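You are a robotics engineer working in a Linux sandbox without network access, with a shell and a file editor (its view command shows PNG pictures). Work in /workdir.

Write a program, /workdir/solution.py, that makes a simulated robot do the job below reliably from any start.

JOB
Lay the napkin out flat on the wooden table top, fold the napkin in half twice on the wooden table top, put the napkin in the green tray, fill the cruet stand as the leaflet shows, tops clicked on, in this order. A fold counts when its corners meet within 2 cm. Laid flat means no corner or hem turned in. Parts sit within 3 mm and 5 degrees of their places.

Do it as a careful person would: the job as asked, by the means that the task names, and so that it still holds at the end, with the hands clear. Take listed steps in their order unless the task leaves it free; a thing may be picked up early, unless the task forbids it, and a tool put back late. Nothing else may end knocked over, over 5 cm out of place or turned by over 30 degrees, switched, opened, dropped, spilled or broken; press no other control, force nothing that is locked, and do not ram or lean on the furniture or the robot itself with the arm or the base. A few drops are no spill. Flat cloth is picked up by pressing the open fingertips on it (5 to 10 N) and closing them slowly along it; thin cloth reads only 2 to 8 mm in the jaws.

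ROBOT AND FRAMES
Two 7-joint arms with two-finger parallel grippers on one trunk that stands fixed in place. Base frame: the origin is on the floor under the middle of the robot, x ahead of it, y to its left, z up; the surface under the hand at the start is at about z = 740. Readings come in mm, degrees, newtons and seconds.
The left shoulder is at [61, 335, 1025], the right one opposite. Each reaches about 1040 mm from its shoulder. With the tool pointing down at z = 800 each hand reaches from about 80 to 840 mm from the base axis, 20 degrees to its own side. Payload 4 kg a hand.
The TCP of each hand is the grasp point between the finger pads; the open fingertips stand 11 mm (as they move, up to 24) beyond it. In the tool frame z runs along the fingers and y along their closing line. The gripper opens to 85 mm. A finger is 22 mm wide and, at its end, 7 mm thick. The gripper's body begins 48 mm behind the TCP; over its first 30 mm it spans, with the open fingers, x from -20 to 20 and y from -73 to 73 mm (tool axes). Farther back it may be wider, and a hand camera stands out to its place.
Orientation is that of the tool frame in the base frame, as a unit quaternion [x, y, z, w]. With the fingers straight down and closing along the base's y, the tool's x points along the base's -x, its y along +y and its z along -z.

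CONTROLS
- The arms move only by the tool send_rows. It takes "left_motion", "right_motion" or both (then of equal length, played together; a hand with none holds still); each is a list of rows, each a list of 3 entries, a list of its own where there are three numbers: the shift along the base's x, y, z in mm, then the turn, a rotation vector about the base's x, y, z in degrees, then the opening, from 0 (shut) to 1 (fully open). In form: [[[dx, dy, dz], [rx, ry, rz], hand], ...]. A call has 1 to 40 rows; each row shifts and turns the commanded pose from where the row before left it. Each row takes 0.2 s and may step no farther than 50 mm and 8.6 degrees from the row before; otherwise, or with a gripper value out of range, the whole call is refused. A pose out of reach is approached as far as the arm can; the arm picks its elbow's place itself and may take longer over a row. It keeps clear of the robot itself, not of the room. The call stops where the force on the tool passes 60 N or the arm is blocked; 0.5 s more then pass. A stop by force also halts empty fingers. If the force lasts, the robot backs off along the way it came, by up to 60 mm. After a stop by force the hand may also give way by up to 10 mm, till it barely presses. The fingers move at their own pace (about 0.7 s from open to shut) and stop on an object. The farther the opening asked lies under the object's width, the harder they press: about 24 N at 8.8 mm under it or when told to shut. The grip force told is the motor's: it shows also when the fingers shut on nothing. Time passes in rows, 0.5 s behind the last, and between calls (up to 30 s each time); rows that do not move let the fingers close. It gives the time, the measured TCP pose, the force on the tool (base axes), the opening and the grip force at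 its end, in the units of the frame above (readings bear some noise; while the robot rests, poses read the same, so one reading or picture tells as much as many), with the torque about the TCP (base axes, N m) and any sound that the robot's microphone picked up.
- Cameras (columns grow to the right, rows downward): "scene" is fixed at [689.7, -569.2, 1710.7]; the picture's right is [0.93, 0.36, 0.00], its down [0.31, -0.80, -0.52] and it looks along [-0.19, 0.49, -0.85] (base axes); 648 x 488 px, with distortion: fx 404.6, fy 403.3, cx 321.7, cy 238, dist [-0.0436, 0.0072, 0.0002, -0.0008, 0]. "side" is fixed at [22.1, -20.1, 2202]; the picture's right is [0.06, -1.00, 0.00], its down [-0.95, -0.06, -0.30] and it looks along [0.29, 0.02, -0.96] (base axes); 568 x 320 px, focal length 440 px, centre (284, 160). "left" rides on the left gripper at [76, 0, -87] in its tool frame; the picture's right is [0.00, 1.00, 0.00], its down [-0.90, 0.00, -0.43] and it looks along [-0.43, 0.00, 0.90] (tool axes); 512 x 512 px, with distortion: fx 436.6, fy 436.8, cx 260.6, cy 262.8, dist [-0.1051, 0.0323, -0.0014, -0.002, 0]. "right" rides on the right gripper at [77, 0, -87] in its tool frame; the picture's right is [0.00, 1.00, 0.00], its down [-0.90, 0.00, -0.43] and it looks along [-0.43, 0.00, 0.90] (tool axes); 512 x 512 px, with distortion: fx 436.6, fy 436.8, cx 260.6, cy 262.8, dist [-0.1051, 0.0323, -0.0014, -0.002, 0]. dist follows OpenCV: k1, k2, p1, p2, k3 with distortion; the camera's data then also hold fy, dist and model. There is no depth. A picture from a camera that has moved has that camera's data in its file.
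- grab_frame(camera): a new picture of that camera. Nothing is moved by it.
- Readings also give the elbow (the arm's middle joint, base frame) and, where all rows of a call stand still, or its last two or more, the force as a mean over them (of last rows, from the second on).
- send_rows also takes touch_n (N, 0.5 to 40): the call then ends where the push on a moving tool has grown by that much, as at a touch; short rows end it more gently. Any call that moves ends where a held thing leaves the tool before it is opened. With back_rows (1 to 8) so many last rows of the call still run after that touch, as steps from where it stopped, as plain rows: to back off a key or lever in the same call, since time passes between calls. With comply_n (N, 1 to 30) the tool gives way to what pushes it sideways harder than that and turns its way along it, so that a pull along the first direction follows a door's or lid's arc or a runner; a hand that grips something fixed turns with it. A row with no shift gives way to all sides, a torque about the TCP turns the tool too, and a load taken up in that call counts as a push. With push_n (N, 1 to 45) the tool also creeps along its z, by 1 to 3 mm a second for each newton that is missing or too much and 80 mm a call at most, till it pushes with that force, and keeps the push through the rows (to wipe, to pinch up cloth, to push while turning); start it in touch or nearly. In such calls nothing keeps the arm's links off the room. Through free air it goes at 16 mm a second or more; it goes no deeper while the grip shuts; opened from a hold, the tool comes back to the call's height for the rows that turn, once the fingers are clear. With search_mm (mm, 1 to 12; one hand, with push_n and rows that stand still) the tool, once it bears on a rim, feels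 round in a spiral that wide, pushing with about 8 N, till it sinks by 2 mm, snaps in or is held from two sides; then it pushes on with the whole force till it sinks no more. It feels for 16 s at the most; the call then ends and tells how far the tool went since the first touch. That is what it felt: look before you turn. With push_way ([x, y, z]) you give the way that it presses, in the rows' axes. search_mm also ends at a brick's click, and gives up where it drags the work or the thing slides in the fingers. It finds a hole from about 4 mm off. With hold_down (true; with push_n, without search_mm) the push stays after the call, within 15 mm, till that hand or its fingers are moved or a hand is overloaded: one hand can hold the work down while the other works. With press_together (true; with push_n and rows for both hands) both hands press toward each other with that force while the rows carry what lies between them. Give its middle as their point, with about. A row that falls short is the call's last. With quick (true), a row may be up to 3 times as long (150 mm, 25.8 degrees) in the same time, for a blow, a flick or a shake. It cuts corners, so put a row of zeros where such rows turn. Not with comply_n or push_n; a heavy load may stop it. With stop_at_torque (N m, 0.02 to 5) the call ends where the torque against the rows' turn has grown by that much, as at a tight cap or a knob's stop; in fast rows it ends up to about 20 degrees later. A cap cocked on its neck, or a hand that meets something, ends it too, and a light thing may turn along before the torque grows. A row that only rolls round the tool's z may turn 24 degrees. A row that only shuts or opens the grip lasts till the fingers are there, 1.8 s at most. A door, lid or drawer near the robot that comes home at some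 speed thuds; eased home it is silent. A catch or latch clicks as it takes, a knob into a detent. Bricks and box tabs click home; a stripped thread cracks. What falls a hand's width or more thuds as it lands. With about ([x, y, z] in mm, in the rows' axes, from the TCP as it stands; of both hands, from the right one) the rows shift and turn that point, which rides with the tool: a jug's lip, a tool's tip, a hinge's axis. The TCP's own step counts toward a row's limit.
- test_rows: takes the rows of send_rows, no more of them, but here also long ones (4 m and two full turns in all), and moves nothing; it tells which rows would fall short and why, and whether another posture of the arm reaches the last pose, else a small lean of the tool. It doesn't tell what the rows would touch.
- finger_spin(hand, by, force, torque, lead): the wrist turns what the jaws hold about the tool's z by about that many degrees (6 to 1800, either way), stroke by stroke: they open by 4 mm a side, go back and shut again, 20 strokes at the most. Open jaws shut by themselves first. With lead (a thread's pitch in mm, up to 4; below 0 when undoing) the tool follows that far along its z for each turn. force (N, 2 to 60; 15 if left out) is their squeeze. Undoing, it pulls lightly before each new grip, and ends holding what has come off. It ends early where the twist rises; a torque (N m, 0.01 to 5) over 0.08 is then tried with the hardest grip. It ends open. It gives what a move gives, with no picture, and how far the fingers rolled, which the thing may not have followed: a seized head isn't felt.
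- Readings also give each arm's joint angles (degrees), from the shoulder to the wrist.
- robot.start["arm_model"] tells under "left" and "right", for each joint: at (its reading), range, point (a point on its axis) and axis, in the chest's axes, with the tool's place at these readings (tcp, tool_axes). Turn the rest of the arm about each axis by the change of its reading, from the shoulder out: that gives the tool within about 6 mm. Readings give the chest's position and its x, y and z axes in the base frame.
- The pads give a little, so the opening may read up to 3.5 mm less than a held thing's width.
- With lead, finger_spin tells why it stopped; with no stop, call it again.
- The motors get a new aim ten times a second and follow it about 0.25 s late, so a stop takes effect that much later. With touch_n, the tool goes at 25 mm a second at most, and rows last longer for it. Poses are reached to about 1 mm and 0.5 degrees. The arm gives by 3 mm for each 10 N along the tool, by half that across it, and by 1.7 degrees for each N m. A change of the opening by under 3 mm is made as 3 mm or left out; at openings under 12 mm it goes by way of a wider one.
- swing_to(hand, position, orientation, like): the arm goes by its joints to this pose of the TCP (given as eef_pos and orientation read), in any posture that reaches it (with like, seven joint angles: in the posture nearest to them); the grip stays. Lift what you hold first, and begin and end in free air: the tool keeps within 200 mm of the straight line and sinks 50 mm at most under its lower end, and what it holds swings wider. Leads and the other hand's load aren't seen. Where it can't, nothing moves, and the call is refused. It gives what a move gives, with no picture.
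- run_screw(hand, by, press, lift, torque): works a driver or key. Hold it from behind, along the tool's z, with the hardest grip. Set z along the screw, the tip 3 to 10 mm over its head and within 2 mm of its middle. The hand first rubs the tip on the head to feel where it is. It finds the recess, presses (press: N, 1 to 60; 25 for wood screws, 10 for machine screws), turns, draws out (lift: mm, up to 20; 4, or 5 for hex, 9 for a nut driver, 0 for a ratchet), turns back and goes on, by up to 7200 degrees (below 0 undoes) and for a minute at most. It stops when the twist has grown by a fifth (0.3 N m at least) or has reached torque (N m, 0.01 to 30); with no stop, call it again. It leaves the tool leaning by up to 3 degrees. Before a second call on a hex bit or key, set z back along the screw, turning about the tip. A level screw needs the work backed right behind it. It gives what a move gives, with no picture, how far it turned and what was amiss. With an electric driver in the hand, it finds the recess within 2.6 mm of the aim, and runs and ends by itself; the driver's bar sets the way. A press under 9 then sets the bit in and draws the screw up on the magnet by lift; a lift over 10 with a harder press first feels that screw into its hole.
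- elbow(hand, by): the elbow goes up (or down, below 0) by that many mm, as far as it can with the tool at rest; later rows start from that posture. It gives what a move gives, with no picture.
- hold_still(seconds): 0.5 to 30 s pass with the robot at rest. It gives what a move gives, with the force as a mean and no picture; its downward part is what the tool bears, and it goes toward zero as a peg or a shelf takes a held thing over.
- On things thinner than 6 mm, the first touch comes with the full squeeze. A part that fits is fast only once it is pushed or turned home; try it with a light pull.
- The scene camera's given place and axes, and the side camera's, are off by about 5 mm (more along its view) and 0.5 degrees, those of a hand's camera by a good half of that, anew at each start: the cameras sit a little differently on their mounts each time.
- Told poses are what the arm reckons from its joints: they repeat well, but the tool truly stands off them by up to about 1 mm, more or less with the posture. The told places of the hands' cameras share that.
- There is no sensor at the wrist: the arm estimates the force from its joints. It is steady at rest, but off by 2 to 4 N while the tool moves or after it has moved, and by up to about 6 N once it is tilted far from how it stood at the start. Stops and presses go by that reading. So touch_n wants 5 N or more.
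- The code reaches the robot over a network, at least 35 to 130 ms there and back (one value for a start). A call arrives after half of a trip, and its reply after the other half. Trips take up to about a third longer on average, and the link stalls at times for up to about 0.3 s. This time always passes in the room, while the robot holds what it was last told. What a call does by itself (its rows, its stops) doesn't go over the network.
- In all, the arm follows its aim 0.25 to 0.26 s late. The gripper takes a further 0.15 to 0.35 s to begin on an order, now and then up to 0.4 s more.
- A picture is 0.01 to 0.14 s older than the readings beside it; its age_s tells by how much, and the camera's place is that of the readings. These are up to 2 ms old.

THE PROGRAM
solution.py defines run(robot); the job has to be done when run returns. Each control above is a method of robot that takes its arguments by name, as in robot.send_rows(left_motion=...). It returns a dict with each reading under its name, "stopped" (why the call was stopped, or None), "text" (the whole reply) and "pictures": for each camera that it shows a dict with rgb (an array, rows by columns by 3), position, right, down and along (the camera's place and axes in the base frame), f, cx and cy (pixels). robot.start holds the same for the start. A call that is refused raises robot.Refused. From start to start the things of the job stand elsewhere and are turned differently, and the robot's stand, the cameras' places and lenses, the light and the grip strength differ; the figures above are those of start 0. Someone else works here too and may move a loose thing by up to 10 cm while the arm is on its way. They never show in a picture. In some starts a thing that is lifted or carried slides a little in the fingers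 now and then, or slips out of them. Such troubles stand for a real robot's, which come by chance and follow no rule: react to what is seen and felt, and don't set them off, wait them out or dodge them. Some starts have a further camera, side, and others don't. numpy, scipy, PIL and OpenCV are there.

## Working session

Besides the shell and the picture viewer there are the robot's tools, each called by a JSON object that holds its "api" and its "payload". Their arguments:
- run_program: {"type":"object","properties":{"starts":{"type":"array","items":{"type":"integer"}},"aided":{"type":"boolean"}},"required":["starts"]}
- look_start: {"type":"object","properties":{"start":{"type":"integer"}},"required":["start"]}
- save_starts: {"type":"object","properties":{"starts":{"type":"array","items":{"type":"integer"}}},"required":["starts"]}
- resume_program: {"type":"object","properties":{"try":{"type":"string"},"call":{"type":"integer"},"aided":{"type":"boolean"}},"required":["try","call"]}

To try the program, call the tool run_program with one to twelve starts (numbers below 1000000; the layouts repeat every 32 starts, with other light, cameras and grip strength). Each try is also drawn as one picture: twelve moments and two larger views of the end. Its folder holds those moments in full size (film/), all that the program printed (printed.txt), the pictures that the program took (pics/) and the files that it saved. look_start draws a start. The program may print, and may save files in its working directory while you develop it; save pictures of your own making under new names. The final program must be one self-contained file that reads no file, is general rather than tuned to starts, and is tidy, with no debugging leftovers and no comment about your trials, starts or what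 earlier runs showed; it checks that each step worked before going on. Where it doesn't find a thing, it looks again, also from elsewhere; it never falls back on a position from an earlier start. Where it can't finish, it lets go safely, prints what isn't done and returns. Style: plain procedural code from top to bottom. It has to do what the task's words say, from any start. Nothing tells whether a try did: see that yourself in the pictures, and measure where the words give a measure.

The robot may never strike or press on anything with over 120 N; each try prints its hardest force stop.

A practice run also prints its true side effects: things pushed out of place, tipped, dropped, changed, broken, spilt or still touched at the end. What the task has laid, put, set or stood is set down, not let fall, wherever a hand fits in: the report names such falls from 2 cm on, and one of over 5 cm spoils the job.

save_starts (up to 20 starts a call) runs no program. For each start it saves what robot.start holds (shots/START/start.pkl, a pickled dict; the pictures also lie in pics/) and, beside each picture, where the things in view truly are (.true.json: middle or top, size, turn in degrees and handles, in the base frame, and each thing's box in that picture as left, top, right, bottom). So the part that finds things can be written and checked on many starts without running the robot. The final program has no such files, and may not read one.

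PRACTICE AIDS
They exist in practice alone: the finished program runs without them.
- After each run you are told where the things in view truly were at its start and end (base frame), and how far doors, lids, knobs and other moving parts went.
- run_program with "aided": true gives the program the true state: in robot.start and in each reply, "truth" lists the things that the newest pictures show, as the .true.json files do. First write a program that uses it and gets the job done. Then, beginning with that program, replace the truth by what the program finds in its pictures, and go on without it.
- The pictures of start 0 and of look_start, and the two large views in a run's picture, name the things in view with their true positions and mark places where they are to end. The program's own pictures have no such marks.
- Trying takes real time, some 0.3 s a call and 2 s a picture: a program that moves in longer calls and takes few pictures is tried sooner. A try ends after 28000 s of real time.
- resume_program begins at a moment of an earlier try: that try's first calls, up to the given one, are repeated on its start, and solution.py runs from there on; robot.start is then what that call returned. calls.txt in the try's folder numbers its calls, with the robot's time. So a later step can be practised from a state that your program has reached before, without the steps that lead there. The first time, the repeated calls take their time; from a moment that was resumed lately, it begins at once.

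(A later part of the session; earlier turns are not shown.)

```bash
cd /workdir; cat dev/p0_core.py dev/p1_look.py
```

```text
import cv2
import numpy as np
from scipy import ndimage, optimize
from scipy.spatial.transform import Rotation

# All lengths are in mm and all angles in degrees, in the base frame.
HANDS = ("left", "right")
SHOULDER = {"left": np.array([61.0, 335.0, 1025.0]), "right": np.array([61.0, -335.0, 1025.0])}
UP = np.array([0.0, 0.0, 1.0])
FULL_OPENING = 85.0
CAMERA_IN_TOOL = np.array([76.5, 0.0, -87.0])
CAMERA_PITCH = 25.4
UPPER_ARM, FOREARM, TOOL_LENGTH = 420.8, 314.3, 310.0
ARM_REACH = (258.0, 716.0)

# What the program knows: the robot, its last reply, the grips asked for and all that was seen.
state = {}


class Unfinished(Exception):
    """A step of the job could not be done."""


class Lost(Exception):
    """The hand missed a thing, or no longer has it."""


# ---------------------------------------------------------------- geometry

def unit(vector):
    vector = np.asarray(vector, float)
    return vector / max(np.linalg.norm(vector), 1e-9)


def heading(vector):
    return np.degrees(np.arctan2(vector[1], vector[0]))


def direction(angle):
    return np.array([np.cos(np.radians(angle)), np.sin(np.radians(angle))])


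def wrap(angle, period=360.0):
    return (angle + period / 2) % period - period / 2


def at_height(xy, z):
    return np.array([xy[0], xy[1], z], float)


def distance(a, b):
    return float(np.linalg.norm(np.asarray(a)[:2] - np.asarray(b)[:2]))


def turn(rotation_vector):
    return Rotation.from_rotvec(rotation_vector, degrees=True).as_matrix()


def turn_between(first, second):
    return Rotation.from_matrix(second @ first.T).as_rotvec(degrees=True)


def tool_axes(yaw, lean=(0.0, 0.0)):
    """Fingers down with the camera on the side `yaw`, then tipped so that they point along `lean`."""
    return turn([lean[1], -lean[0], 0.0]) @ turn([0.0, 0.0, yaw]) @ np.diag([1.0, -1.0, -1.0])


def yaw_and_lean(axes):
    lean = unit(axes[:2, 2]) * np.degrees(np.arccos(np.clip(-axes[2, 2], -1, 1)))
    return heading(turn([-lean[1], lean[0], 0.0]) @ axes[:, 0]), lean


def bearing(hand, point):
    """The yaw at which the wrist is in the middle of its range."""
    return heading(np.asarray(point)[:2] - SHOULDER[hand][:2])


def arm_shape(hand, point, axes):
    """The wrist's distance from the shoulder, and how far the upper arm leans out with the elbow at its highest."""
    wrist = point - TOOL_LENGTH * axes[:, 2] - SHOULDER[hand]
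    reach = np.linalg.norm(wrist)
    spread = np.arccos(min((UPPER_ARM ** 2 + reach ** 2 - FOREARM ** 2) / (2 * UPPER_ARM * reach), 1.0))
    return reach, np.degrees(np.arccos(wrist[2] / reach) - spread)


def wrist_in_range(hand, point, axes, slack=0.0):
    """The upper arm has to stay leaning out: upright, it lets the shoulder wind round to its end stop."""
    reach, leaning = arm_shape(hand, point, axes)
    return ARM_REACH[0] - slack < reach < ARM_REACH[1] + slack and leaning > 10 - slack / 2


def comfortable(hand, point, axes):
    """Whether a pose lies well within the arm's range."""
    return wrist_in_range(hand, point, axes) and abs(wrap(yaw_and_lean(axes)[0] - bearing(hand, point))) <= 135


def eased(hand, point, axes):
    """The pose with the fingers leaning as much farther out or in as the arm's reach asks."""
    outward = direction(bearing(hand, point))
    for angle in sorted(range(-45, 60, 3), key=abs):
        leaning = turn([outward[1] * angle, -outward[0] * angle, 0.0]) @ axes
        if wrist_in_range(hand, point, leaning):
            return point, leaning
    return point, axes


# ---------------------------------------------------------------- motion

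def reading(hand, name):
    return np.array(state["reply"][f"{hand}_{name}"], float)


def position(hand):
    return reading(hand, "eef_pos")


def orientation(hand):
    return Rotation.from_quat(reading(hand, "orientation")).as_matrix()


def opening(hand):
    return float(reading(hand, "opening"))


def wound_yaw(hand):
    """The hand's yaw, with the full turn that its wrist stands in."""
    model = state["robot"].start["arm_model"][hand]
    sense = -np.sign(np.dot(model["axis"][6], model["tool_axes"][2]))
    rough = sense * reading(hand, "joint angles")[[4, 6]].sum() + bearing(hand, position(hand))
    return rough + wrap(yaw_and_lean(orientation(hand))[0] - rough)


def posture(hand, point, axes):
    """A pose as six numbers that can be blended without passing the wrist's end stop."""
    yaw, lean = yaw_and_lean(axes)
    return np.r_[point, bearing(hand, point) + wrap(yaw - bearing(hand, point)), lean]


def route(stops, speed=45.0, origin=None):
    """Poses along straight lines through stops {hand: (point, axes)}, from an origin or from where the hands are."""
    here = {hand: posture(hand, *origin[hand]) if origin else
            np.r_[position(hand), wound_yaw(hand), yaw_and_lean(orientation(hand))[1]] for hand in stops[0]}
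    paths = {hand: [] for hand in here}
    turn_rate = min(8.0, speed / 3 + 1)
    for stop in stops:
        steps = {hand: posture(hand, *pose) - here[hand] for hand, pose in stop.items()}
        count = int(max(max(np.linalg.norm(step[:3]) / speed, np.linalg.norm(step[3:]) / turn_rate)
                        for step in steps.values())) + 1
        for hand, step in steps.items():
            values = here[hand] + np.outer(np.arange(1, count + 1) / count, step)
            paths[hand] += [(value[:3], tool_axes(value[3], value[4:])) for value in values]
            here[hand] = values[-1]
    return paths


def path_to(goals, speed=45.0):
    return route([goals], speed)


def rows_along(paths):
    motions = {}
    for hand, path in paths.items():
        poses = [(position(hand), orientation(hand))] + list(path)
        motions[f"{hand}_motion"] = [
            [(b[0] - a[0]).tolist(), turn_between(a[1], b[1]).tolist(), state["grip"][hand] / FULL_OPENING]
            for a, b in zip(poses, poses[1:])]
    return motions


def send(motions, **options):
    """Plays rows of any number; returns why they were stopped, or None."""
    for first in range(0, len(next(iter(motions.values()))), 40):
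        part = {name: rows[first:first + 40] for name, rows in motions.items()}
        state["reply"] = state["robot"].send_rows(**part, **options)
        state["clicks"] += any(line.startswith("heard") and "snap" in line for line in state["reply"]["text"].splitlines())
        if state["reply"]["stopped"]:
            break
    return state["reply"]["stopped"]


def follow(paths, **options):
    return send(rows_along(paths), **options)


def move(hand, point, axes=None, speed=45.0, **options):
    axes = orientation(hand) if axes is None else axes
    return follow(path_to({hand: (np.asarray(point, float), axes)}, speed), **options)


def shift(hands, step, speed=45.0, **options):
    return follow(path_to({hand: (position(hand) + step, orientation(hand)) for hand in hands}, speed), **options)


def stands_at(hand, point, axes):
    return np.linalg.norm(position(hand) - point) < 4 and np.linalg.norm(turn_between(orientation(hand), axes)) < 3


def raise_elbow(hand, droop=45.0):
    """Brings the elbow back up where it has sunk to one side."""
    highest = SHOULDER[hand][2] + UPPER_ARM * np.cos(np.radians(arm_shape(hand, position(hand), orientation(hand))[1]))
    if highest - reading(hand, "elbow")[2] > droop:
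        state["reply"] = state["robot"].elbow(hand=hand, by=float(highest - reading(hand, "elbow")[2]))


def in_reach(paths):
    sparse = {hand: path[::-(len(path) // 40 + 1)][::-1] for hand, path in paths.items()}
    motions = rows_along(sparse)
    return "fall short" not in state["robot"].test_rows(**motions)["text"]


def set_grip(hands, widths, **options):
    """Takes the fingers through the given openings while the hands stand still."""
    still = [0.0, 0.0, 0.0]
    rows = [[still, still, float(width) / FULL_OPENING] for width in widths]
    state["grip"].update({hand: float(widths[-1]) for hand in hands})
    return send({f"{hand}_motion": rows for hand in hands}, **options)


def fingertip_reach(width):
    """How far the fingertips stand beyond the TCP at an opening."""
    return float(np.interp(width, [0, 20, 35, 50, 65, 75, 85], [24.4, 24.2, 23.3, 21.5, 18.5, 15.4, 11.0]))


# ---------------------------------------------------------------- cameras

def project(picture, points):
    """Pixel places of points."""
    offset = np.asarray(points, float) - picture["position"]
    depth = np.maximum(offset @ picture["along"], 1.0)
    x = np.clip(offset @ picture["right"] / depth, -1.2, 1.2)
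    y = np.clip(offset @ picture["down"] / depth, -1.2, 1.2)
    k1, k2, p1, p2, k3 = picture.get("dist", np.zeros(5))
    r = x * x + y * y
    scale = 1 + r * (k1 + r * (k2 + r * k3))
    return np.stack([picture["cx"] + picture["f"] * (x * scale + 2 * p1 * x * y + p2 * (r + 2 * x * x)),
                     picture["cy"] + picture.get("fy", picture["f"]) * (y * scale + p1 * (r + 2 * y * y) + 2 * p2 * x * y)], -1)


def sight_lines(picture, pixels):
    """Unit vectors from the camera through pixels."""
    matrix = np.array([[picture["f"], 0, picture["cx"]], [0, picture.get("fy", picture["f"]), picture["cy"]], [0, 0, 1]])
    flat = cv2.undistortPoints(np.asarray(pixels, float).reshape(-1, 1, 2), matrix,
                               np.asarray(picture.get("dist", np.zeros(5)), float)).reshape(-1, 2)
    lines = np.outer(flat[:, 0], picture["right"]) + np.outer(flat[:, 1], picture["down"]) + picture["along"]
    return lines / np.linalg.norm(lines, axis=1, keepdims=True)


def on_level(picture, pixels, z):
    """Where the sight lines through pixels meet the level z."""
    lines = sight_lines(picture, pixels)
    return picture["position"] + lines * ((z - picture["position"][2]) / lines[:, 2:])


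def looking_down(camera_point, yaw=0.0, lean=(0.0, 0.0)):
    """The hand's pose that puts its camera at a point, looking down but for `lean`."""
    axes = turn([lean[1], -lean[0], 0.0]) @ tool_axes(yaw, direction(yaw) * CAMERA_PITCH)
    return camera_point - axes @ CAMERA_IN_TOOL, axes


# ---------------------------------------------------------------- pictures

# Tints are the logs of red over green and of green over blue; colours are ranges of tint, less the wood's.
WOOD_TINT = np.array([0.38, 0.47])
COLOURS = {"oil cruet": ((-9, -0.5), (0.0, 9)), "vinegar cruet": ((-0.15, 9), (-9, -0.6)),
           "cheese shaker": ((-0.25, 0.3), (0.6, 9)), "chili shaker": ((0.55, 9), (-0.5, 0.3)),
           "grey": ((-0.55, -0.12), (-0.6, -0.15)), "tray": ((-9, -0.38), (-0.55, -0.05)),
           "stand": ((-0.17, 0.15), (-0.45, -0.13)), "red": ((0.22, 9), (-0.7, -0.05)), "cloth": ((-0.42, 9), (-0.8, -0.15))}


def blurred(layer, sigma):
    return cv2.GaussianBlur(layer, (0, 0), sigma)


def disc(size):
    return cv2.getStructuringElement(cv2.MORPH_ELLIPSE, (int(size) | 1, int(size) | 1))


def edge_field(logs):
    """Edges as vectors at twice their angle, of a length that levels off at one."""
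    across, down = (cv2.Sobel(logs, cv2.CV_32F, *order, scale=1 / 8) for order in ((1, 0), (0, 1)))
    field = np.dstack([(down ** 2 - across ** 2).mean(2), (-2 * across * down).mean(2)])
    length = np.linalg.norm(field, axis=2, keepdims=True) + 1e-9
    return field / np.sqrt(length) / (np.sqrt(length) + 0.05)


def finger_mask(picture, point, axes, width):
    mask = np.zeros(picture["rgb"].shape[:2], np.uint8)
    for side in (1, -1):
        corners = [(x, side * (width / 2 + y), fingertip_reach(width) - back)
                   for half, ys, back in ((13, (-2, 10), -2), (14, (-2, 22), 36), (20, (-8, 40), 60))
                   for x in (half, -half) for y in ys]
        outline = cv2.convexHull(project(picture, point + np.array(corners) @ axes.T).astype(np.int32))
        cv2.fillConvexPoly(mask, outline, 1)
    return mask > 0


def prepared(picture, hand, point, axes, width):
    """Adds to a picture its colours as told from the table's wood, its edges and its dark spots."""
    picture = {key: np.array(value, float) if isinstance(value, list) else value for key, value in picture.items()}
    logs = np.log(blurred(picture["rgb"].astype(np.float32), 0.8) + 6)
    tint = logs[..., :2] - logs[..., 1:]
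    picture.update(light=logs.mean(2), edges=edge_field(logs))
    if hand not in state["cameras"]:
        wood = np.linalg.norm(tint - WOOD_TINT, axis=2) < 0.3
        state["cameras"][hand] = {"wood": np.median(tint[wood], axis=0), "shift": mount_shift(picture, point, axes, width)}
    picture["position"] = picture["position"] + axes @ state["cameras"][hand]["shift"]
    picture["tint"] = tint - state["cameras"][hand]["wood"]
    picture["clear"] = (~finger_mask(picture, point, axes, width)).astype(np.float32)
    return picture


def look(hand):
    picture = state["robot"].grab_frame(camera=hand)["pictures"][hand]
    return prepared(picture, hand, position(hand), orientation(hand), opening(hand))


def sample(layer, pixels):
    """A layer's values at pixel places; zero outside the picture."""
    flat = pixels.reshape(-1, 2).astype(np.float32)
    rows = np.resize(flat, (len(flat) // 1024 + 1, 1024, 2))
    values = cv2.remap(layer, rows, None, cv2.INTER_LINEAR)
    return values.reshape(-1, *layer.shape[2:])[:len(flat)].reshape(*pixels.shape[:-1], *layer.shape[2:])


def edge_match(picture, points, tangents, sigma):
    """How well the picture has edges that run along the tangents at the points."""
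    pixels = project(picture, points)
    run = project(picture, points + tangents) - pixels
    angle = 2 * np.arctan2(run[..., 1], run[..., 0])
    field = sample(softened(picture, "edges", sigma), pixels)
    return field[..., 0] * np.cos(angle) + field[..., 1] * np.sin(angle)


def step_up(values, level, width):
    return np.clip((values - level) / width + 0.5, 0, 1)


def cue(picture, name):
    """How much each pixel shows a colour, a small hole or something black, from 0 to 1."""
    light = picture["light"]
    per_mm = picture["f"] / (picture["position"][2] - TABLE)
    if name == "checks":
        return cv2.morphologyEx(cue(picture, "red"), cv2.MORPH_CLOSE, np.ones((int(26 * per_mm) | 1,) * 2))
    if name == "redness":
        return step_up(picture["tint"][..., 0], 0.1, 0.8)
    if name == "paleness":
        return -picture["tint"][..., 1]
    if name == "hole":
        xx, yy, xy = (cv2.Sobel(blurred(light, per_mm), cv2.CV_32F, *order, scale=0.25) for order in ((2, 0), (0, 2), (1, 1)))
        return step_up(((xx + yy) / 2 - np.hypot((xx - yy) / 2, xy)) * (per_mm ** 2 + 1), 0.08, 0.12)
    if name == "black":
        around = cv2.morphologyEx(light, cv2.MORPH_CLOSE, np.ones((int(45 * per_mm) | 1,) * 2))
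        return step_up(around - light, 0.6, 1.0) * step_up(-np.abs(picture["tint"][..., 0] + 0.3), -0.2, 0.15)
    bounds = [step_up(picture["tint"][..., index], low, 0.14) * step_up(-picture["tint"][..., index], -high, 0.14)
              for index, (low, high) in enumerate(COLOURS[name])]
    return bounds[0] * bounds[1]


def softened(picture, name, sigma):
    if (name, sigma) not in picture:
        layer = picture[name] if name in picture else cue(picture, name)
        picture[name, sigma] = blurred(layer, sigma)
    return picture[name, sigma]


def best_fit(score, guesses, spread):
    """The values, from the guesses on, that score best, and their score. The pictures sharpen as it goes."""
    random, values, spread = np.random.default_rng(0), np.array(guesses, float), np.array(spread, float)
    for sigma in (2.0, 2.0, 2.0, 1.0, 1.0, 1.0, 1.0, 1.0, 1.0):
        marks = score(values, sigma)
        best = values[np.argsort(-marks)[:12]]
        values = np.vstack([best, np.repeat(best, 14, axis=0) + random.normal(size=(14 * len(best), len(spread))) * spread])
        spread = spread * 0.66
    return best[0], float(marks.max())


def mount_shift(picture, point, axes, width):
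    """How far the camera sits from its told place, in the tool frame, judged by where it sees the fingertips."""
    tip, half = fingertip_reach(width), width / 2
    marks = [((x, half, tip), (0, -0.7, 0.7)) for x in np.linspace(-9, 6, 8)]
    marks += [((-11, half, tip - back), (-0.7, -0.7, 0)) for back in np.linspace(4, 24, 8)]
    marks += [((8, half + y, tip), (0.7, 0, 0.7)) for y in np.linspace(2, 5, 8)]
    points, outward = np.concatenate([marks, np.array(marks) * [1, -1, 1]]).transpose(1, 0, 2)

    def score(shifts, sigma):
        inside, outside = (sample(softened(picture, "light", sigma),
                                  project(picture, point + (points + side * sigma * outward - shifts[:, None]) @ axes.T))
                           for side in (-0.4, 0.4))
        return np.tanh(np.exp(outside - inside) / 3 - 1 / 3).mean(1)

    return best_fit(score, np.mgrid[-8:9:2, -8:9:2, -8:9:4].reshape(3, -1).T, [1.5, 1.5, 2.0])[0]
```

```bash
cd /workdir; cat dev/p2_room.py dev/p8_job.py dev/p9_run.py; echo ------; cat dev/xlib.py dev/x5.py dev/x9.py dev/t16.py dev/t11.py
```

```text
# ---------------------------------------------------------------- keeping clear

TABLE = 740.0
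TABLE_SIZE, TABLE_MIDDLE = np.array([800.0, 1280.0]), np.array([160.0, 140.0])
BOARD = np.array([340.0, 230.0, 8.0])
STAND = np.array([132.0, 132.0, 26.0])
TRAY = np.array([220.0, 220.0, 22.0])
LEAFLET_WIDTH, LEAFLET_HEIGHT, LEAFLET_DEPTH, LEAFLET_LEAN = 420.0, 265.0, 193.0, 34.0
WELL_SPACING, WELL_RADIUS = 68.0, 23.25
OUT_OF_REACH = "out of reach"

# Each kind of part as cylinders (radius, from, to) along its axis, and where the fingertips take it.
SHAPES = {"cruet": [(22.5, 0, 72), (16.0, 72, 84), (9.3, 84, 108)], "shaker": [(22.5, 0, 72)],
          "pourer": [(13.0, 0, 16), (4.5, 16, 26), (2.4, 26, 40)], "top": [(22.5, 0, 16)]}
MIDDLE = {"cruet": 44.0, "shaker": 36.0, "pourer": 7.0, "top": 16.0}
KINDS = {"oil cruet": "cruet", "vinegar cruet": "cruet", "cheese shaker": "shaker", "chili shaker": "shaker",
         "first pourer": "pourer", "second pourer": "pourer", "first top": "top", "second top": "top"}


def radius_of(name):
    return SHAPES[KINDS[name]][0][0]


def height_of(name):
    return SHAPES[KINDS[name]][-1][2]


def middle_of(name):
    return state[name]["foot"] + state[name]["axis"] * MIDDLE[KINDS[name]]


def local(thing, points):
    """Points in the level frame of a thing with a foot and a yaw."""
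    return (np.asarray(points, float) - thing["foot"]) @ turn([0.0, 0.0, thing["yaw"]])


def box_distance(offsets, half_sizes):
    excess = np.abs(offsets) - half_sizes
    return np.linalg.norm(np.maximum(excess, 0), axis=-1) + np.minimum(excess.max(-1), 0)


def board_distance(xy):
    """How far points lie outside the serving board; below zero on it."""
    points = np.concatenate([xy, np.zeros_like(xy[..., :1])], -1)
    return box_distance(local(state["board"], points)[..., :2], BOARD[:2] / 2)


def floor_at(xy):
    return TABLE + BOARD[2] * (board_distance(np.asarray(xy, float)[..., :2]) < 0)


def room_at(points, ignore=()):
    """The distance from each point to the nearest thing on the table, or to the walls at its far and right edges."""
    leaflet = local(state["leaflet"], points)
    face = leaflet @ [-np.cos(np.radians(LEAFLET_LEAN)), 0.0, np.sin(np.radians(LEAFLET_LEAN))]
    block = box_distance(leaflet - [LEAFLET_DEPTH / 2, 0, 0], [LEAFLET_DEPTH / 2, LEAFLET_WIDTH / 2, LEAFLET_HEIGHT])
    from_middle = (points[..., :2] - state["board"]["foot"][:2] - TABLE_MIDDLE) * [1, -1]
    room = np.minimum(np.maximum(face, block), (TABLE_SIZE / 2 - from_middle).min(-1))
    for name, size in (("tray", TRAY), ("stand", STAND)):
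        if name in state and name not in ignore:
            room = np.minimum(room, box_distance(local(state[name], points), size * [0.5, 0.5, 1.0]))
    for name, kind in KINDS.items():
        if name in state and name not in ignore:
            offsets = points - state[name]["foot"]
            along = offsets @ state[name]["axis"]
            across = np.linalg.norm(offsets - along[..., None] * state[name]["axis"], axis=-1)
            for radius, low, high in SHAPES[kind]:
                inside = np.stack([across, along - (low + high) / 2], -1)
                room = np.minimum(room, box_distance(inside, [radius, (high - low) / 2]))
    return room


def hand_balls(width):
    """Balls (x, y, z, radius) in the tool frame that cover the hand at an opening."""
    tip, half = fingertip_reach(width), width / 2
    finger = [(6, 3.5, 5, 5), (6, 3.5, 17, 5), (6, 5, 29, 6), (7, 12, 45, 11), (7, 18, 62, 13)]
    balls = [(a * x, b * (half + y), tip - back, radius) for x, y, back, radius in finger for a in (1, -1) for b in (1, -1)]
    balls += [(0, y, -68, 21) for y in (-40, 0, 40)]
    balls += [(0, 0, z, 45) for z in (-115, -150, -190, -230, -270, -310)]
    return np.array(balls + [(80, 0, -100, 32), (45, 0, -195, 45)], float)


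def hand_room(poses, width, ignore=(), load=None):
    """The least room that the hand, and balls that it carries, have at any of the poses."""
    balls = hand_balls(width) if load is None else np.vstack([hand_balls(width), load])
    points = np.array([point + balls[:, :3] @ axes.T for point, axes in poses])
    over_table = np.where(balls[:, 3] > 25, points[..., 2] - TABLE - BOARD[2], np.inf)
    return float((np.minimum(room_at(points, ignore), over_table) - balls[:, 3]).min())


def floor_room(point, axes, width):
    """How far the hand stays above the table and the board."""
    balls = hand_balls(width)
    centres = point + balls[:, :3] @ axes.T
    floor = TABLE + BOARD[2] * (board_distance(centres[:, :2]) < balls[:, 3] + 1)
    return float((centres[:, 2] - balls[:, 3] - floor).min())


def way_to(hand, point, axes, ignore=(), load=None):
    """Stops that lead up, across and down to a pose, no higher than it takes to clear everything."""
    start, start_axes = position(hand), orientation(hand)
    farther, nearer = (start, point) if start[0] > point[0] else (point, start)
    ways = []
    for level in np.arange(min(start[2], point[2]), 1150.0, 15.0):
        first = eased(hand, at_height(start, max(level, start[2])), start_axes)
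        last = eased(hand, at_height(point, max(level, point[2])), axes)
        corner = eased(hand, np.array([nearer[0], farther[1], max(first[0][2], last[0][2])]), axes if farther is point else start_axes)
        for stops in ([last], [corner, last]):
            crossing = route([{hand: pose} for pose in stops], 25.0, {hand: first})[hand]
            room = hand_room([first] + crossing, state["grip"][hand], ignore, load)
            if not all(wrist_in_range(hand, *pose, slack=10) for pose in crossing):
                room = min(room, 10) - 5
            ways.append((room, ([first] if level > start[2] else []) + stops + ([(point, axes)] if level > point[2] else [])))
            if room > 14:
                return ways[-1][1]
    return max(ways, key=lambda way: way[0])[1]


def travel(hand, point, axes, speed=45.0, ignore=(), load=None):
    """Takes a hand to a pose over the things in its way. Returns why it is not there, or None."""
    raise_elbow(hand)
    paths = route([{hand: pose} for pose in way_to(hand, point, axes, ignore, load)], speed)
    if not in_reach(paths):
        return OUT_OF_REACH
    return follow(paths) or (None if stands_at(hand, point, axes) else OUT_OF_REACH)


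def withdraw(hand, height, speed=20.0):
    """Lifts an empty hand."""
    goal = eased(hand, position(hand) + UP * height, orientation(hand))
    if move(hand, *goal, speed=speed):
        move(hand, *goal, speed=speed)


def outside_work_area(xy):
    """How far points lie to the right of the strip between the board and the tray, where the napkin is folded."""
    return BOARD[1] / 2 - local(state["board"], np.c_[xy, np.zeros(len(xy))])[:, 1]


def free_spots(near, radius, ignore=(), clear_of_work=None):
    """Level places with room for a thing and for the hand that takes it again, the nearest to a point first."""
    board = state["board"]["foot"]
    grid = np.stack(np.meshgrid(board[0] + np.arange(-200, 300, 8.0), board[1] + np.arange(-460, 460, 8.0)), -1).reshape(-1, 2)
    table = box_distance(grid - board[:2] - TABLE_MIDDLE, TABLE_SIZE / 2) < -radius - 25
    reach = np.linalg.norm(grid - SHOULDER["right"][:2], axis=1)
    level = (board_distance(grid) > radius + 4) | (board_distance(grid) < -min(radius, 50) - 4)
    grid = grid[level & table & (reach > 280 + radius) & (reach < 630 - radius)]
    if clear_of_work is not None:
        grid = grid[outside_work_area(grid) > clear_of_work]
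    points = np.c_[grid, floor_at(grid)]
    crowding = np.maximum(max(radius + 25, 68) - room_at(points + 10 * UP, ignore), 0)
    return points[np.argsort(np.linalg.norm(grid - near[:2], axis=1) + crowding ** 2 / 3)]


# ---------------------------------------------------------------- the job

def clear_work_area():
    """Moves the bottles and the stand out of the strip where the napkin is to be spread."""
    if "stand" not in state:
        uncover_stand()
        rest("left")
    for name in KINDS:
        persist(park_part, name)
    uncover_stand()
    rest("left")
    persist(park_stand)


def let_go_safely():
    """Sets down whatever the hands still hold and lifts them."""
    for hand in HANDS:
        if state["grip"][hand] == 0:
            shift([hand], UP * (TABLE + 15 - position(hand)[2]), 8, touch_n=7)
            set_grip([hand], [min(opening(hand) + 24, FULL_OPENING)])
            withdraw(hand, 70)
    state.pop("held", None)


def attempt(what, step, *arguments):
    """Takes a step of the job; where it fails, lets go and tells what is not done."""
    try:
        step(*arguments)
    except (Unfinished, state["robot"].Refused) as reason:
        print(f"Not done: {what} ({reason})")
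        let_go_safely()
        return False
    return True


def run(robot):
    state.update(robot=robot, reply=robot.start, grip=dict.fromkeys(HANDS, FULL_OPENING), cameras={}, placed=[], clicks=0,
                 random=np.random.default_rng(0))
    if attempt("any of the job", first_look):
        attempt("clearing a place for the napkin", clear_work_area)
        attempt("the napkin", do_napkin)
        attempt("the cruet stand", fill_stand)
        for hand in HANDS:
            rest(hand)
------


import time, json, traceback
LOG=open('log.txt','w'); JL=open('joints.txt','w')
np.set_printoptions(suppress=True,linewidth=170,precision=1)
def log(*a):
    print(*a,file=LOG,flush=True)
X={'n':0,'calls':0,'truth':{},'tag':''}
class Spy:
    def __init__(s,robot): s.r=robot; s.start=robot.start; s.Refused=robot.Refused
    def __getattr__(s,name):
        def call(**k):
            r=getattr(s.r,name)(**k); X['calls']+=1
            if 'right_eef_pos' in r: print(X['calls'],name,r['clock'],*(f"{h[0]} {np.round(r[h+'_eef_pos'])} {np.round(r[h+'_joint angles'])}" for h in HANDS),file=JL,flush=True)
            if name=='grab_frame':
                X['n']+=1; h=k['camera']; p=r['pictures'][h]; f=f"x{X['n']:03d}_{X['tag']}"; X['file']=f
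                cv2.imwrite(f+'.png',p['rgb'][:,:,::-1]); d={a:(v.tolist() if hasattr(v,'tolist') else v) for a,v in p.items() if a!='rgb'}
                if h in HANDS: d.update(hand=h,tcp=position(h).tolist(),axes=orientation(h).tolist(),opening=opening(h))
                d['truth']=X['last']=r.get('truth') or []; json.dump(d,open(f+'.json','w'))
            elif name=='send_rows':
                hs=[h for h in HANDS if h+'_motion' in k]; o={a:v for a,v in k.items() if 'motion' not in a}
                extra=[l for l in r['text'].split('\n') if l.startswith(('heard','the right tool','the left tool')) or 'short' in l]
                if o or r['stopped'] or extra or X.get('all') or (len(k[hs[0]+'_motion'])==1 and not any(k[hs[0]+'_motion'][0][0])):
                    log(f"    c{X['calls']} t{r['clock']:.0f}",*(f"{h[0]}{np.array(r[h+'_eef_pos'])} F{np.array(r[h+'_contact_force']).round()} o{r[h+'_opening']}" for h in hs),o or '',(r['stopped'] or '').split(':',1)[-1][:46],[e[:130] for e in extra] or '',reading(hs[0],'joint angles').round() if 'short' in r['text'] else '')
            elif name=='test_rows' and 'fall short' in r['text']: log('    test:',r['text'][:170].replace('\n',' ').replace('(1 is at the shoulder)',''),reading([h for h in HANDS if h+'_motion' in k][0],'joint angles').round())
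            elif name=='elbow': log('    elbow',reading(k['hand'],'joint angles').round(),'->',np.round(r[k['hand']+'_joint angles']))
            return r
        return call
def true_of(name):
    return [t for t in X.get('last',[]) if t['name']=={'pourer':'pourer','top':'shaker top'}.get(KINDS.get(name),{'stand':'cruet stand'}.get(name,name))]
def short(a):
    if isinstance(a,dict): return a.get('name','{}')
    if isinstance(a,(float,np.floating)): return f'{a:.0f}'
    return a if isinstance(a,(str,int,bool)) else ''
def trace(name,after=None):
    f=globals()[name]
    def g(*a,**k):
        old=X['tag']; X['tag']=(name+'-'+str(short(a[0]) if a else '')).replace(' ','-').strip('-')
        if not after: log(f"{name} {' '.join(str(short(x)) for x in a)} c{X['calls']} t{state['reply']['clock']:.0f}")
        try: r=f(*a,**k)
        except Lost: log('  LOST in',name); raise
        finally: X['tag']=old
        if after: after(r,*a)
        return r
    g.__name__=name; globals()[name]=g
def a_locate(r,name,yaw):
    s=state[name]; c=s['foot']+s['axis']*height_of(name)/2; T=true_of(name); t=min(T,key=lambda t:distance(t['centre'],c)) if T else None
    log('  locate',name,X['file'][:4],c.round(),f"tilt {tilt_of(s['axis']):.0f} to {heading(s['axis']):.0f} s{s['score']:.2f}",*(('err',c-t['centre'],'tilt',t['tilt']) if t else ()))
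def a_stand(r,yaw,*a):
    s=state['stand']; T=true_of('stand')
    log('  stand',X['file'][:4],s['foot'].round(),f"s{s['score']:.2f}",*(('err',s['foot']+13*UP-T[0]['centre'],round(wrap(s['yaw']-T[0]['yaw'],90),1)) if T else ()))
    if not a and state['placed']:
        n=state['placed'][-1]; c=seat_of(n)+UP*height_of(n)/2; T=true_of(n)
        if T: t=min(T,key=lambda t:distance(t['centre'],c)); log('  PLACED',n,'true-seat',t['centre']-c,'tilt',t['tilt'])
def a_take(r,name,up): log('  took',name,*(('foot',r['foot'],'pitch',round(np.degrees(np.arctan2(r['axis'][0],-r['axis'][2]))),'gf',state['reply']['right_gripper_force']) if r else ('NONE',)))
def xinit(robot):
    state.update(robot=Spy(robot),reply=robot.start,cameras={},placed=[],clicks=0,random=np.random.default_rng(0),grip={h:(85.0 if robot.start[h+'_opening']>80 else 0.0 if robot.start[h+'_opening']<9 else robot.start[h+'_opening']) for h in HANDS})
    for n in('survey','set_aside','lay_ready','recover','mount','park_stand','fit_in','press_home','first_look'): trace(n)
    trace('locate',a_locate); trace('locate_stand',a_stand); trace('take',a_take); trace('sits_in_place',lambda r,n:log('  sits',n,r)); before('let_go',lambda:'held' in state and 'stand' in state and log('  depth',round(foot_height(state['held'])-seat_of(state['held']['name'])[2],1))); X['t0']=time.time()
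def guarded(f,*a):
    try: f(*a); log('DONE',f.__name__,f"t{state['reply']['clock']:.0f} real {time.time()-X['t0']:.0f}"); return True
    except Unfinished as e: log('UNFINISHED',f.__name__,e)
    except Exception: log('CRASH',traceback.format_exc()[-900:])

def plan_png(shape,tag,marks=()):
    p=shape['picture']; o=np.arange(-200,200,1.0); mid=(shape['outline'].min(0)+shape['outline'].max(0))/2; P=np.stack(np.meshgrid(mid[0]-o,mid[1]-o,[741.],indexing='ij'),-1)[:,:,0]
    im=cv2.remap(p['rgb'][:,:,::-1].copy(),project(p,P).astype(np.float32),None,cv2.INTER_CUBIC); px=lambda q:(int(round(mid[1]-q[1]+200)),int(round(mid[0]-q[0]+200)))
    for q in shape['outline'][::5]: cv2.circle(im,px(q),0,(255,255,0),-1)
    for i,q in enumerate(shape['truth'].get('own_corners',[])): cv2.putText(im,str(i),px(q),0,0.45,(255,0,0),2); cv2.circle(im,px(q),2,(255,0,0),-1)
    for a,b,col in marks: cv2.line(im,px(a),px(b),col,2)
    cv2.putText(im,tag,(4,392),0,0.6,(0,255,255),2); cv2.imwrite(shape['file'],im)
def a_see(shape,*a):
    T=true_of('napkin'); t=shape['truth']=T[0] if T else {}; c,sides,stray=as_rectangle(shape); shape['file']='n'+X['file'][1:4]+'.png'; X['shape']=shape
    C=np.array(t.get('own_corners',np.zeros((4,3)))); d=lambda i,j:round(distance(C[i],C[j])); D=sorted(d(i,j) for i in range(4) for j in range(i))
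    shape['tag']=f"{t.get('lies_open')} "+(f"gap {D[-1]}" if D[-1]<60 else f"gaps {D[0]},{D[1]}" if D[1]<60 else '')+f" st{stray:.0f}"; plan_png(shape,shape['tag'])
    log('  SEE',shape['file'],shape['tag'],'sides',sides.round(),'z',C[:,2]-740,'top',t.get('top_z'),'mid',c.mean(0).round())
def a_pinch(r,poses,width,*a):
    log('  pinch',width,*(f"{h[0]} yaw {yaw_and_lean(p[1])[0]:.0f} lean {np.linalg.norm(yaw_and_lean(p[1])[1]):.0f} o{opening(h)}" for h,p in poses.items()))
    if 'shape' in X: plan_png(X['shape'],X['shape']['tag'],[((p[0]+p[1][:,2]*24-p[1][:,1]*width/2),(p[0]+p[1][:,2]*24+p[1][:,1]*width/2),(0,255,0) if h=='left' else (255,0,255)) for h,p in poses.items()])
def a_corners(r,*a): log('  corners',*(f"{k['score']:.2f}{k['red']}:{np.argmin(D)}/{D.min():.0f}".replace(', ','') for k in r[:5] for D in [np.linalg.norm(np.array(X['shape']['truth'].get('own_corners',np.zeros((4,3))))[:,:2]-k['point'],axis=1)]))
def a_lay(r,start,end,floor,hang,angle,span,turns,lag=0):
    log('  laid',start.round(),end.round(),f'span {span:.0f}',*(f"{h[0]} o{opening(h)} err {np.linalg.norm(position(h)-pair_at(end,floor+6,angle,span,turns)[h][0]):.0f}" for h in turns))
    pass
def napkin_traces():
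    for n in('spread','smooth','fetch_napkin','fold_first','fold_second','put_in_tray','uncover_stand'): trace(n)
    trace('see_napkin',a_see); trace('pinch_up',a_pinch); trace('known_corners',a_corners); trace('lay_down',a_lay); trace('corners_meet',a_meet)
    trace('choose_holds',lambda r,*a:log('  holds',r and ''.join('C' if 'corner' in h else 'a' for h in r['holds'].values())+f" span {r['span']:.0f} way {r['way']} angle {r['angle']:.0f}"))
    trace('locate_tray',lambda r:log('  tray',state['tray']))
def a_meet(r,shape,loose=0):
    c=np.roll(as_rectangle(shape)[0],-loose,axis=0); L=shape['outline'][np.linalg.norm(shape['outline']-c[0],axis=1)<60]; o=heading(c[0]-c[2])
    log('  MEET',bool(r),shape['tag'],[round(distance(*L[np.argmax(L@direction(o+np.array([-a,a])),axis=0)])) for a in (27,31,35)] if len(L) else '',(np.array(shape['truth'].get('own_corners',np.zeros((4,3))))-[0,0,740]).astype(int).tolist())

def resumed(robot,board,tray,leaflet):
    r=robot.hold_still(seconds=0.5); robot.start.update({k:v for k,v in r.items() if k not in robot.start})
    robot.start.setdefault('arm_model',{'left':{'axis':[[0,0,-1]]*7,'tool_axes':[[0,0,-1]]*3},'right':{'axis':[[0,0,1]]*7,'tool_axes':[[0,0,-1]]*3}})
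    xinit(robot); napkin_traces(); state['reply']=r
    for k,v in (('board',board),('tray',tray),('leaflet',leaflet)): state[k]={'foot':np.array([v[0],v[1],740.]),'yaw':v[2]}
def peek(tag,cams=('scene',)):
    for c in cams: X['tag']=tag+'-'+c; state['robot'].grab_frame(camera=c)
    T=true_of('napkin')
    if T: C=np.array(T[0]['own_corners']); log('  PEEK',tag,X['file'][:4],(C-[0,0,740]).astype(int).tolist(),'top',T[0]['top_z'],[opening(h) for h in HANDS])
def before(name,f):
    g=globals()[name]; globals()[name]=lambda *a,**k:(f(),g(*a,**k))[1]
def after(name,f):
    g=globals()[name]; globals()[name]=lambda *a,**k:(g(*a,**k),f())[0]
def run(robot):
    xinit(robot); napkin_traces(); globals().update(MOST_PASSES=9,MOST_FOLDS=2,print=lambda *a,**k:(LOG.write(' '.join(map(str,a))+'\n'),LOG.flush()))
    f=choose_holds
    def capped(*a):
        if state['reply']['clock']>620: raise Unfinished('time cap')
        return f(*a)
    globals()['choose_holds']=capped
    if guarded(first_look):
        for step in (clear_work_area,do_napkin,fill_stand): guarded(step) or let_go_safely()
        for h in HANDS: rest(h)
def run(robot):
    xinit(robot); napkin_traces()
    if guarded(first_look):
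        s=see_napkin(work_middle()); m=(s['outline'].min(0)+s['outline'].max(0))/2
        for a in (12,22): X['tag']=f'aslant{a}'; view_from('left',m-[45,0],520,0.0,a)
__name__='x'; exec(open('/workdir/dev/t11.py').read())
def relief(pictures, middle, win=17, cell=2):
    levels=np.arange(TABLE-8,TABLE+56,2.0); out=[]
    mean=lambda a:cv2.GaussianBlur(a,(0,0),win/3.5/cell)
    for z in levels:
        a,b=(plan_view([p],'light',middle,200,z,cell)[0] for p in pictures)
        a,b=a-mean(a),b-mean(b)
        out.append(mean(a*b)/np.sqrt((mean(a*a)+2e-4)*(mean(b*b)+2e-4)))
    out=np.array(out); k=np.clip(out.argmax(0),1,len(levels)-2); g=lambda d:np.take_along_axis(out,(k+d)[None],0)[0]
    return levels[k]+np.clip((g(1)-g(-1))/np.maximum(2*g(0)-g(1)-g(-1),1e-6),-2,2)-TABLE,g(0)
ims=[]
for run in ('062_start162','062_start187','062_start177'):
    setup(run); F=files(run); n=[i for i,f in enumerate(F) if 'see_nap' in f][-1]; s=load(run,n+1); mid=(s['outline'].min(0)+s['outline'].max(0))/2
    ims.append(cv2.resize(plan(s,R=200,k=1.0),(400,400)))
    for f,win in ((F[-2],17),(F[-1],17),(F[-1],25)):
        t=time.time(); q=pic(f); h,c=relief([s['picture'],q],mid,win)
        im=cv2.applyColorMap(np.clip((h+4)*10,0,255).astype(np.uint8),cv2.COLORMAP_TURBO); im[c<0.6]//=4
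        im=cv2.resize(im[::-1,::-1],(400,400),interpolation=cv2.INTER_NEAREST)
        for p in s['outline'][::3]: cv2.circle(im,(int(mid[1]-p[1]+200),int(mid[0]-p[0]+200)),0,(255,255,255),-1)
        ims.append(im); ij=((s['cells']-mid+200)/2).astype(int); v=h[ij[:,0],ij[:,1]][c[ij[:,0],ij[:,1]]>.8]
        print(run,q['position']-s['picture']['position'],np.percentile(v,[2,5,10,20,30,50]),round(time.time()-t,1))
sheet(ims,4)
exec(open('/workdir/dev/v.py').read())
def setup(run):
    state.clear(); state['cameras']={}; F=files(run); P=[pic(F[0]),pic(F[1])]
    T={t['name']:t for t in truth(int(run.split('start')[1])%32) if 'centre' in t}
    for k,n in (('board','white serving board'),('tray','green tray')): state[k]={'foot':at_height(T[n]['centre'],740),'yaw':T[n]['yaw']+90}
    state['leaflet']=find_leaflet(P)
def load(run,n):
    p=pic(files(run)[n-1]); t=thing(p,'napkin')[0]; s=napkin_shape([p],np.array(t['centre'][:2])); s['picture']=p; s['truth']=t; return s
def plan(s,marks=(),R=190,k=1.3):
    p=s['picture']; o=np.arange(-R,R,1/k); mid=(s['outline'].min(0)+s['outline'].max(0))/2; P=np.stack(np.meshgrid(mid[0]-o,mid[1]-o,[741.],indexing='ij'),-1)[:,:,0]
    im=cv2.remap(np.clip(p['rgb'][:,:,::-1]*1.3,0,255).astype(np.uint8),project(p,P).astype(np.float32),None,cv2.INTER_CUBIC); px=lambda q:(int(round((mid[1]-q[1]+R)*k)),int(round((mid[0]-q[0]+R)*k)))
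    for q in s['outline'][::3]: cv2.circle(im,px(q),0,(255,255,0),-1)
    for q in s['truth']['own_corners']: cv2.circle(im,px(q),2,(255,0,0),-1)
    for a,b,col in marks: cv2.line(im,px(a),px(b),col,1)
    cv2.putText(im,f"{p['file'].split('start')[1][:8]} {s['truth']['lies_open']}",(4,im.shape[0]-8),0,0.6,(0,255,255),2); return im
def sheet(ims,cols,f='/workdir/view/a.png'):
    ims=ims+[ims[0]*0]*(-len(ims)%cols); cv2.imwrite(f,np.vstack([np.hstack(ims[i:i+cols]) for i in range(0,len(ims),cols)]))
if __name__=='__main__':
    ims=[]
    for run,ns in (('96',(12,19,23)),('103',(18,23)),('100',(13,)),('122',(12,))):
        run='037_start'+run; setup(run)
        for n in ns:
            try: s=load(run,n)
            except Exception as e: print(run,n,e); continue
            c=as_rectangle(s)[0]; ims.append(plan(s,[(a,b,(0,255,0)) for a,b in zip(c,np.roll(c,1,0))]))
            C=np.array(s['truth']['own_corners']); print(run,n,[round(distance(a,b)) for a,b in zip(C,np.roll(C,1,0))],round(len(s['cells'])/312**2,3),s['truth']['lies_open'])
    sheet(ims,4)
```

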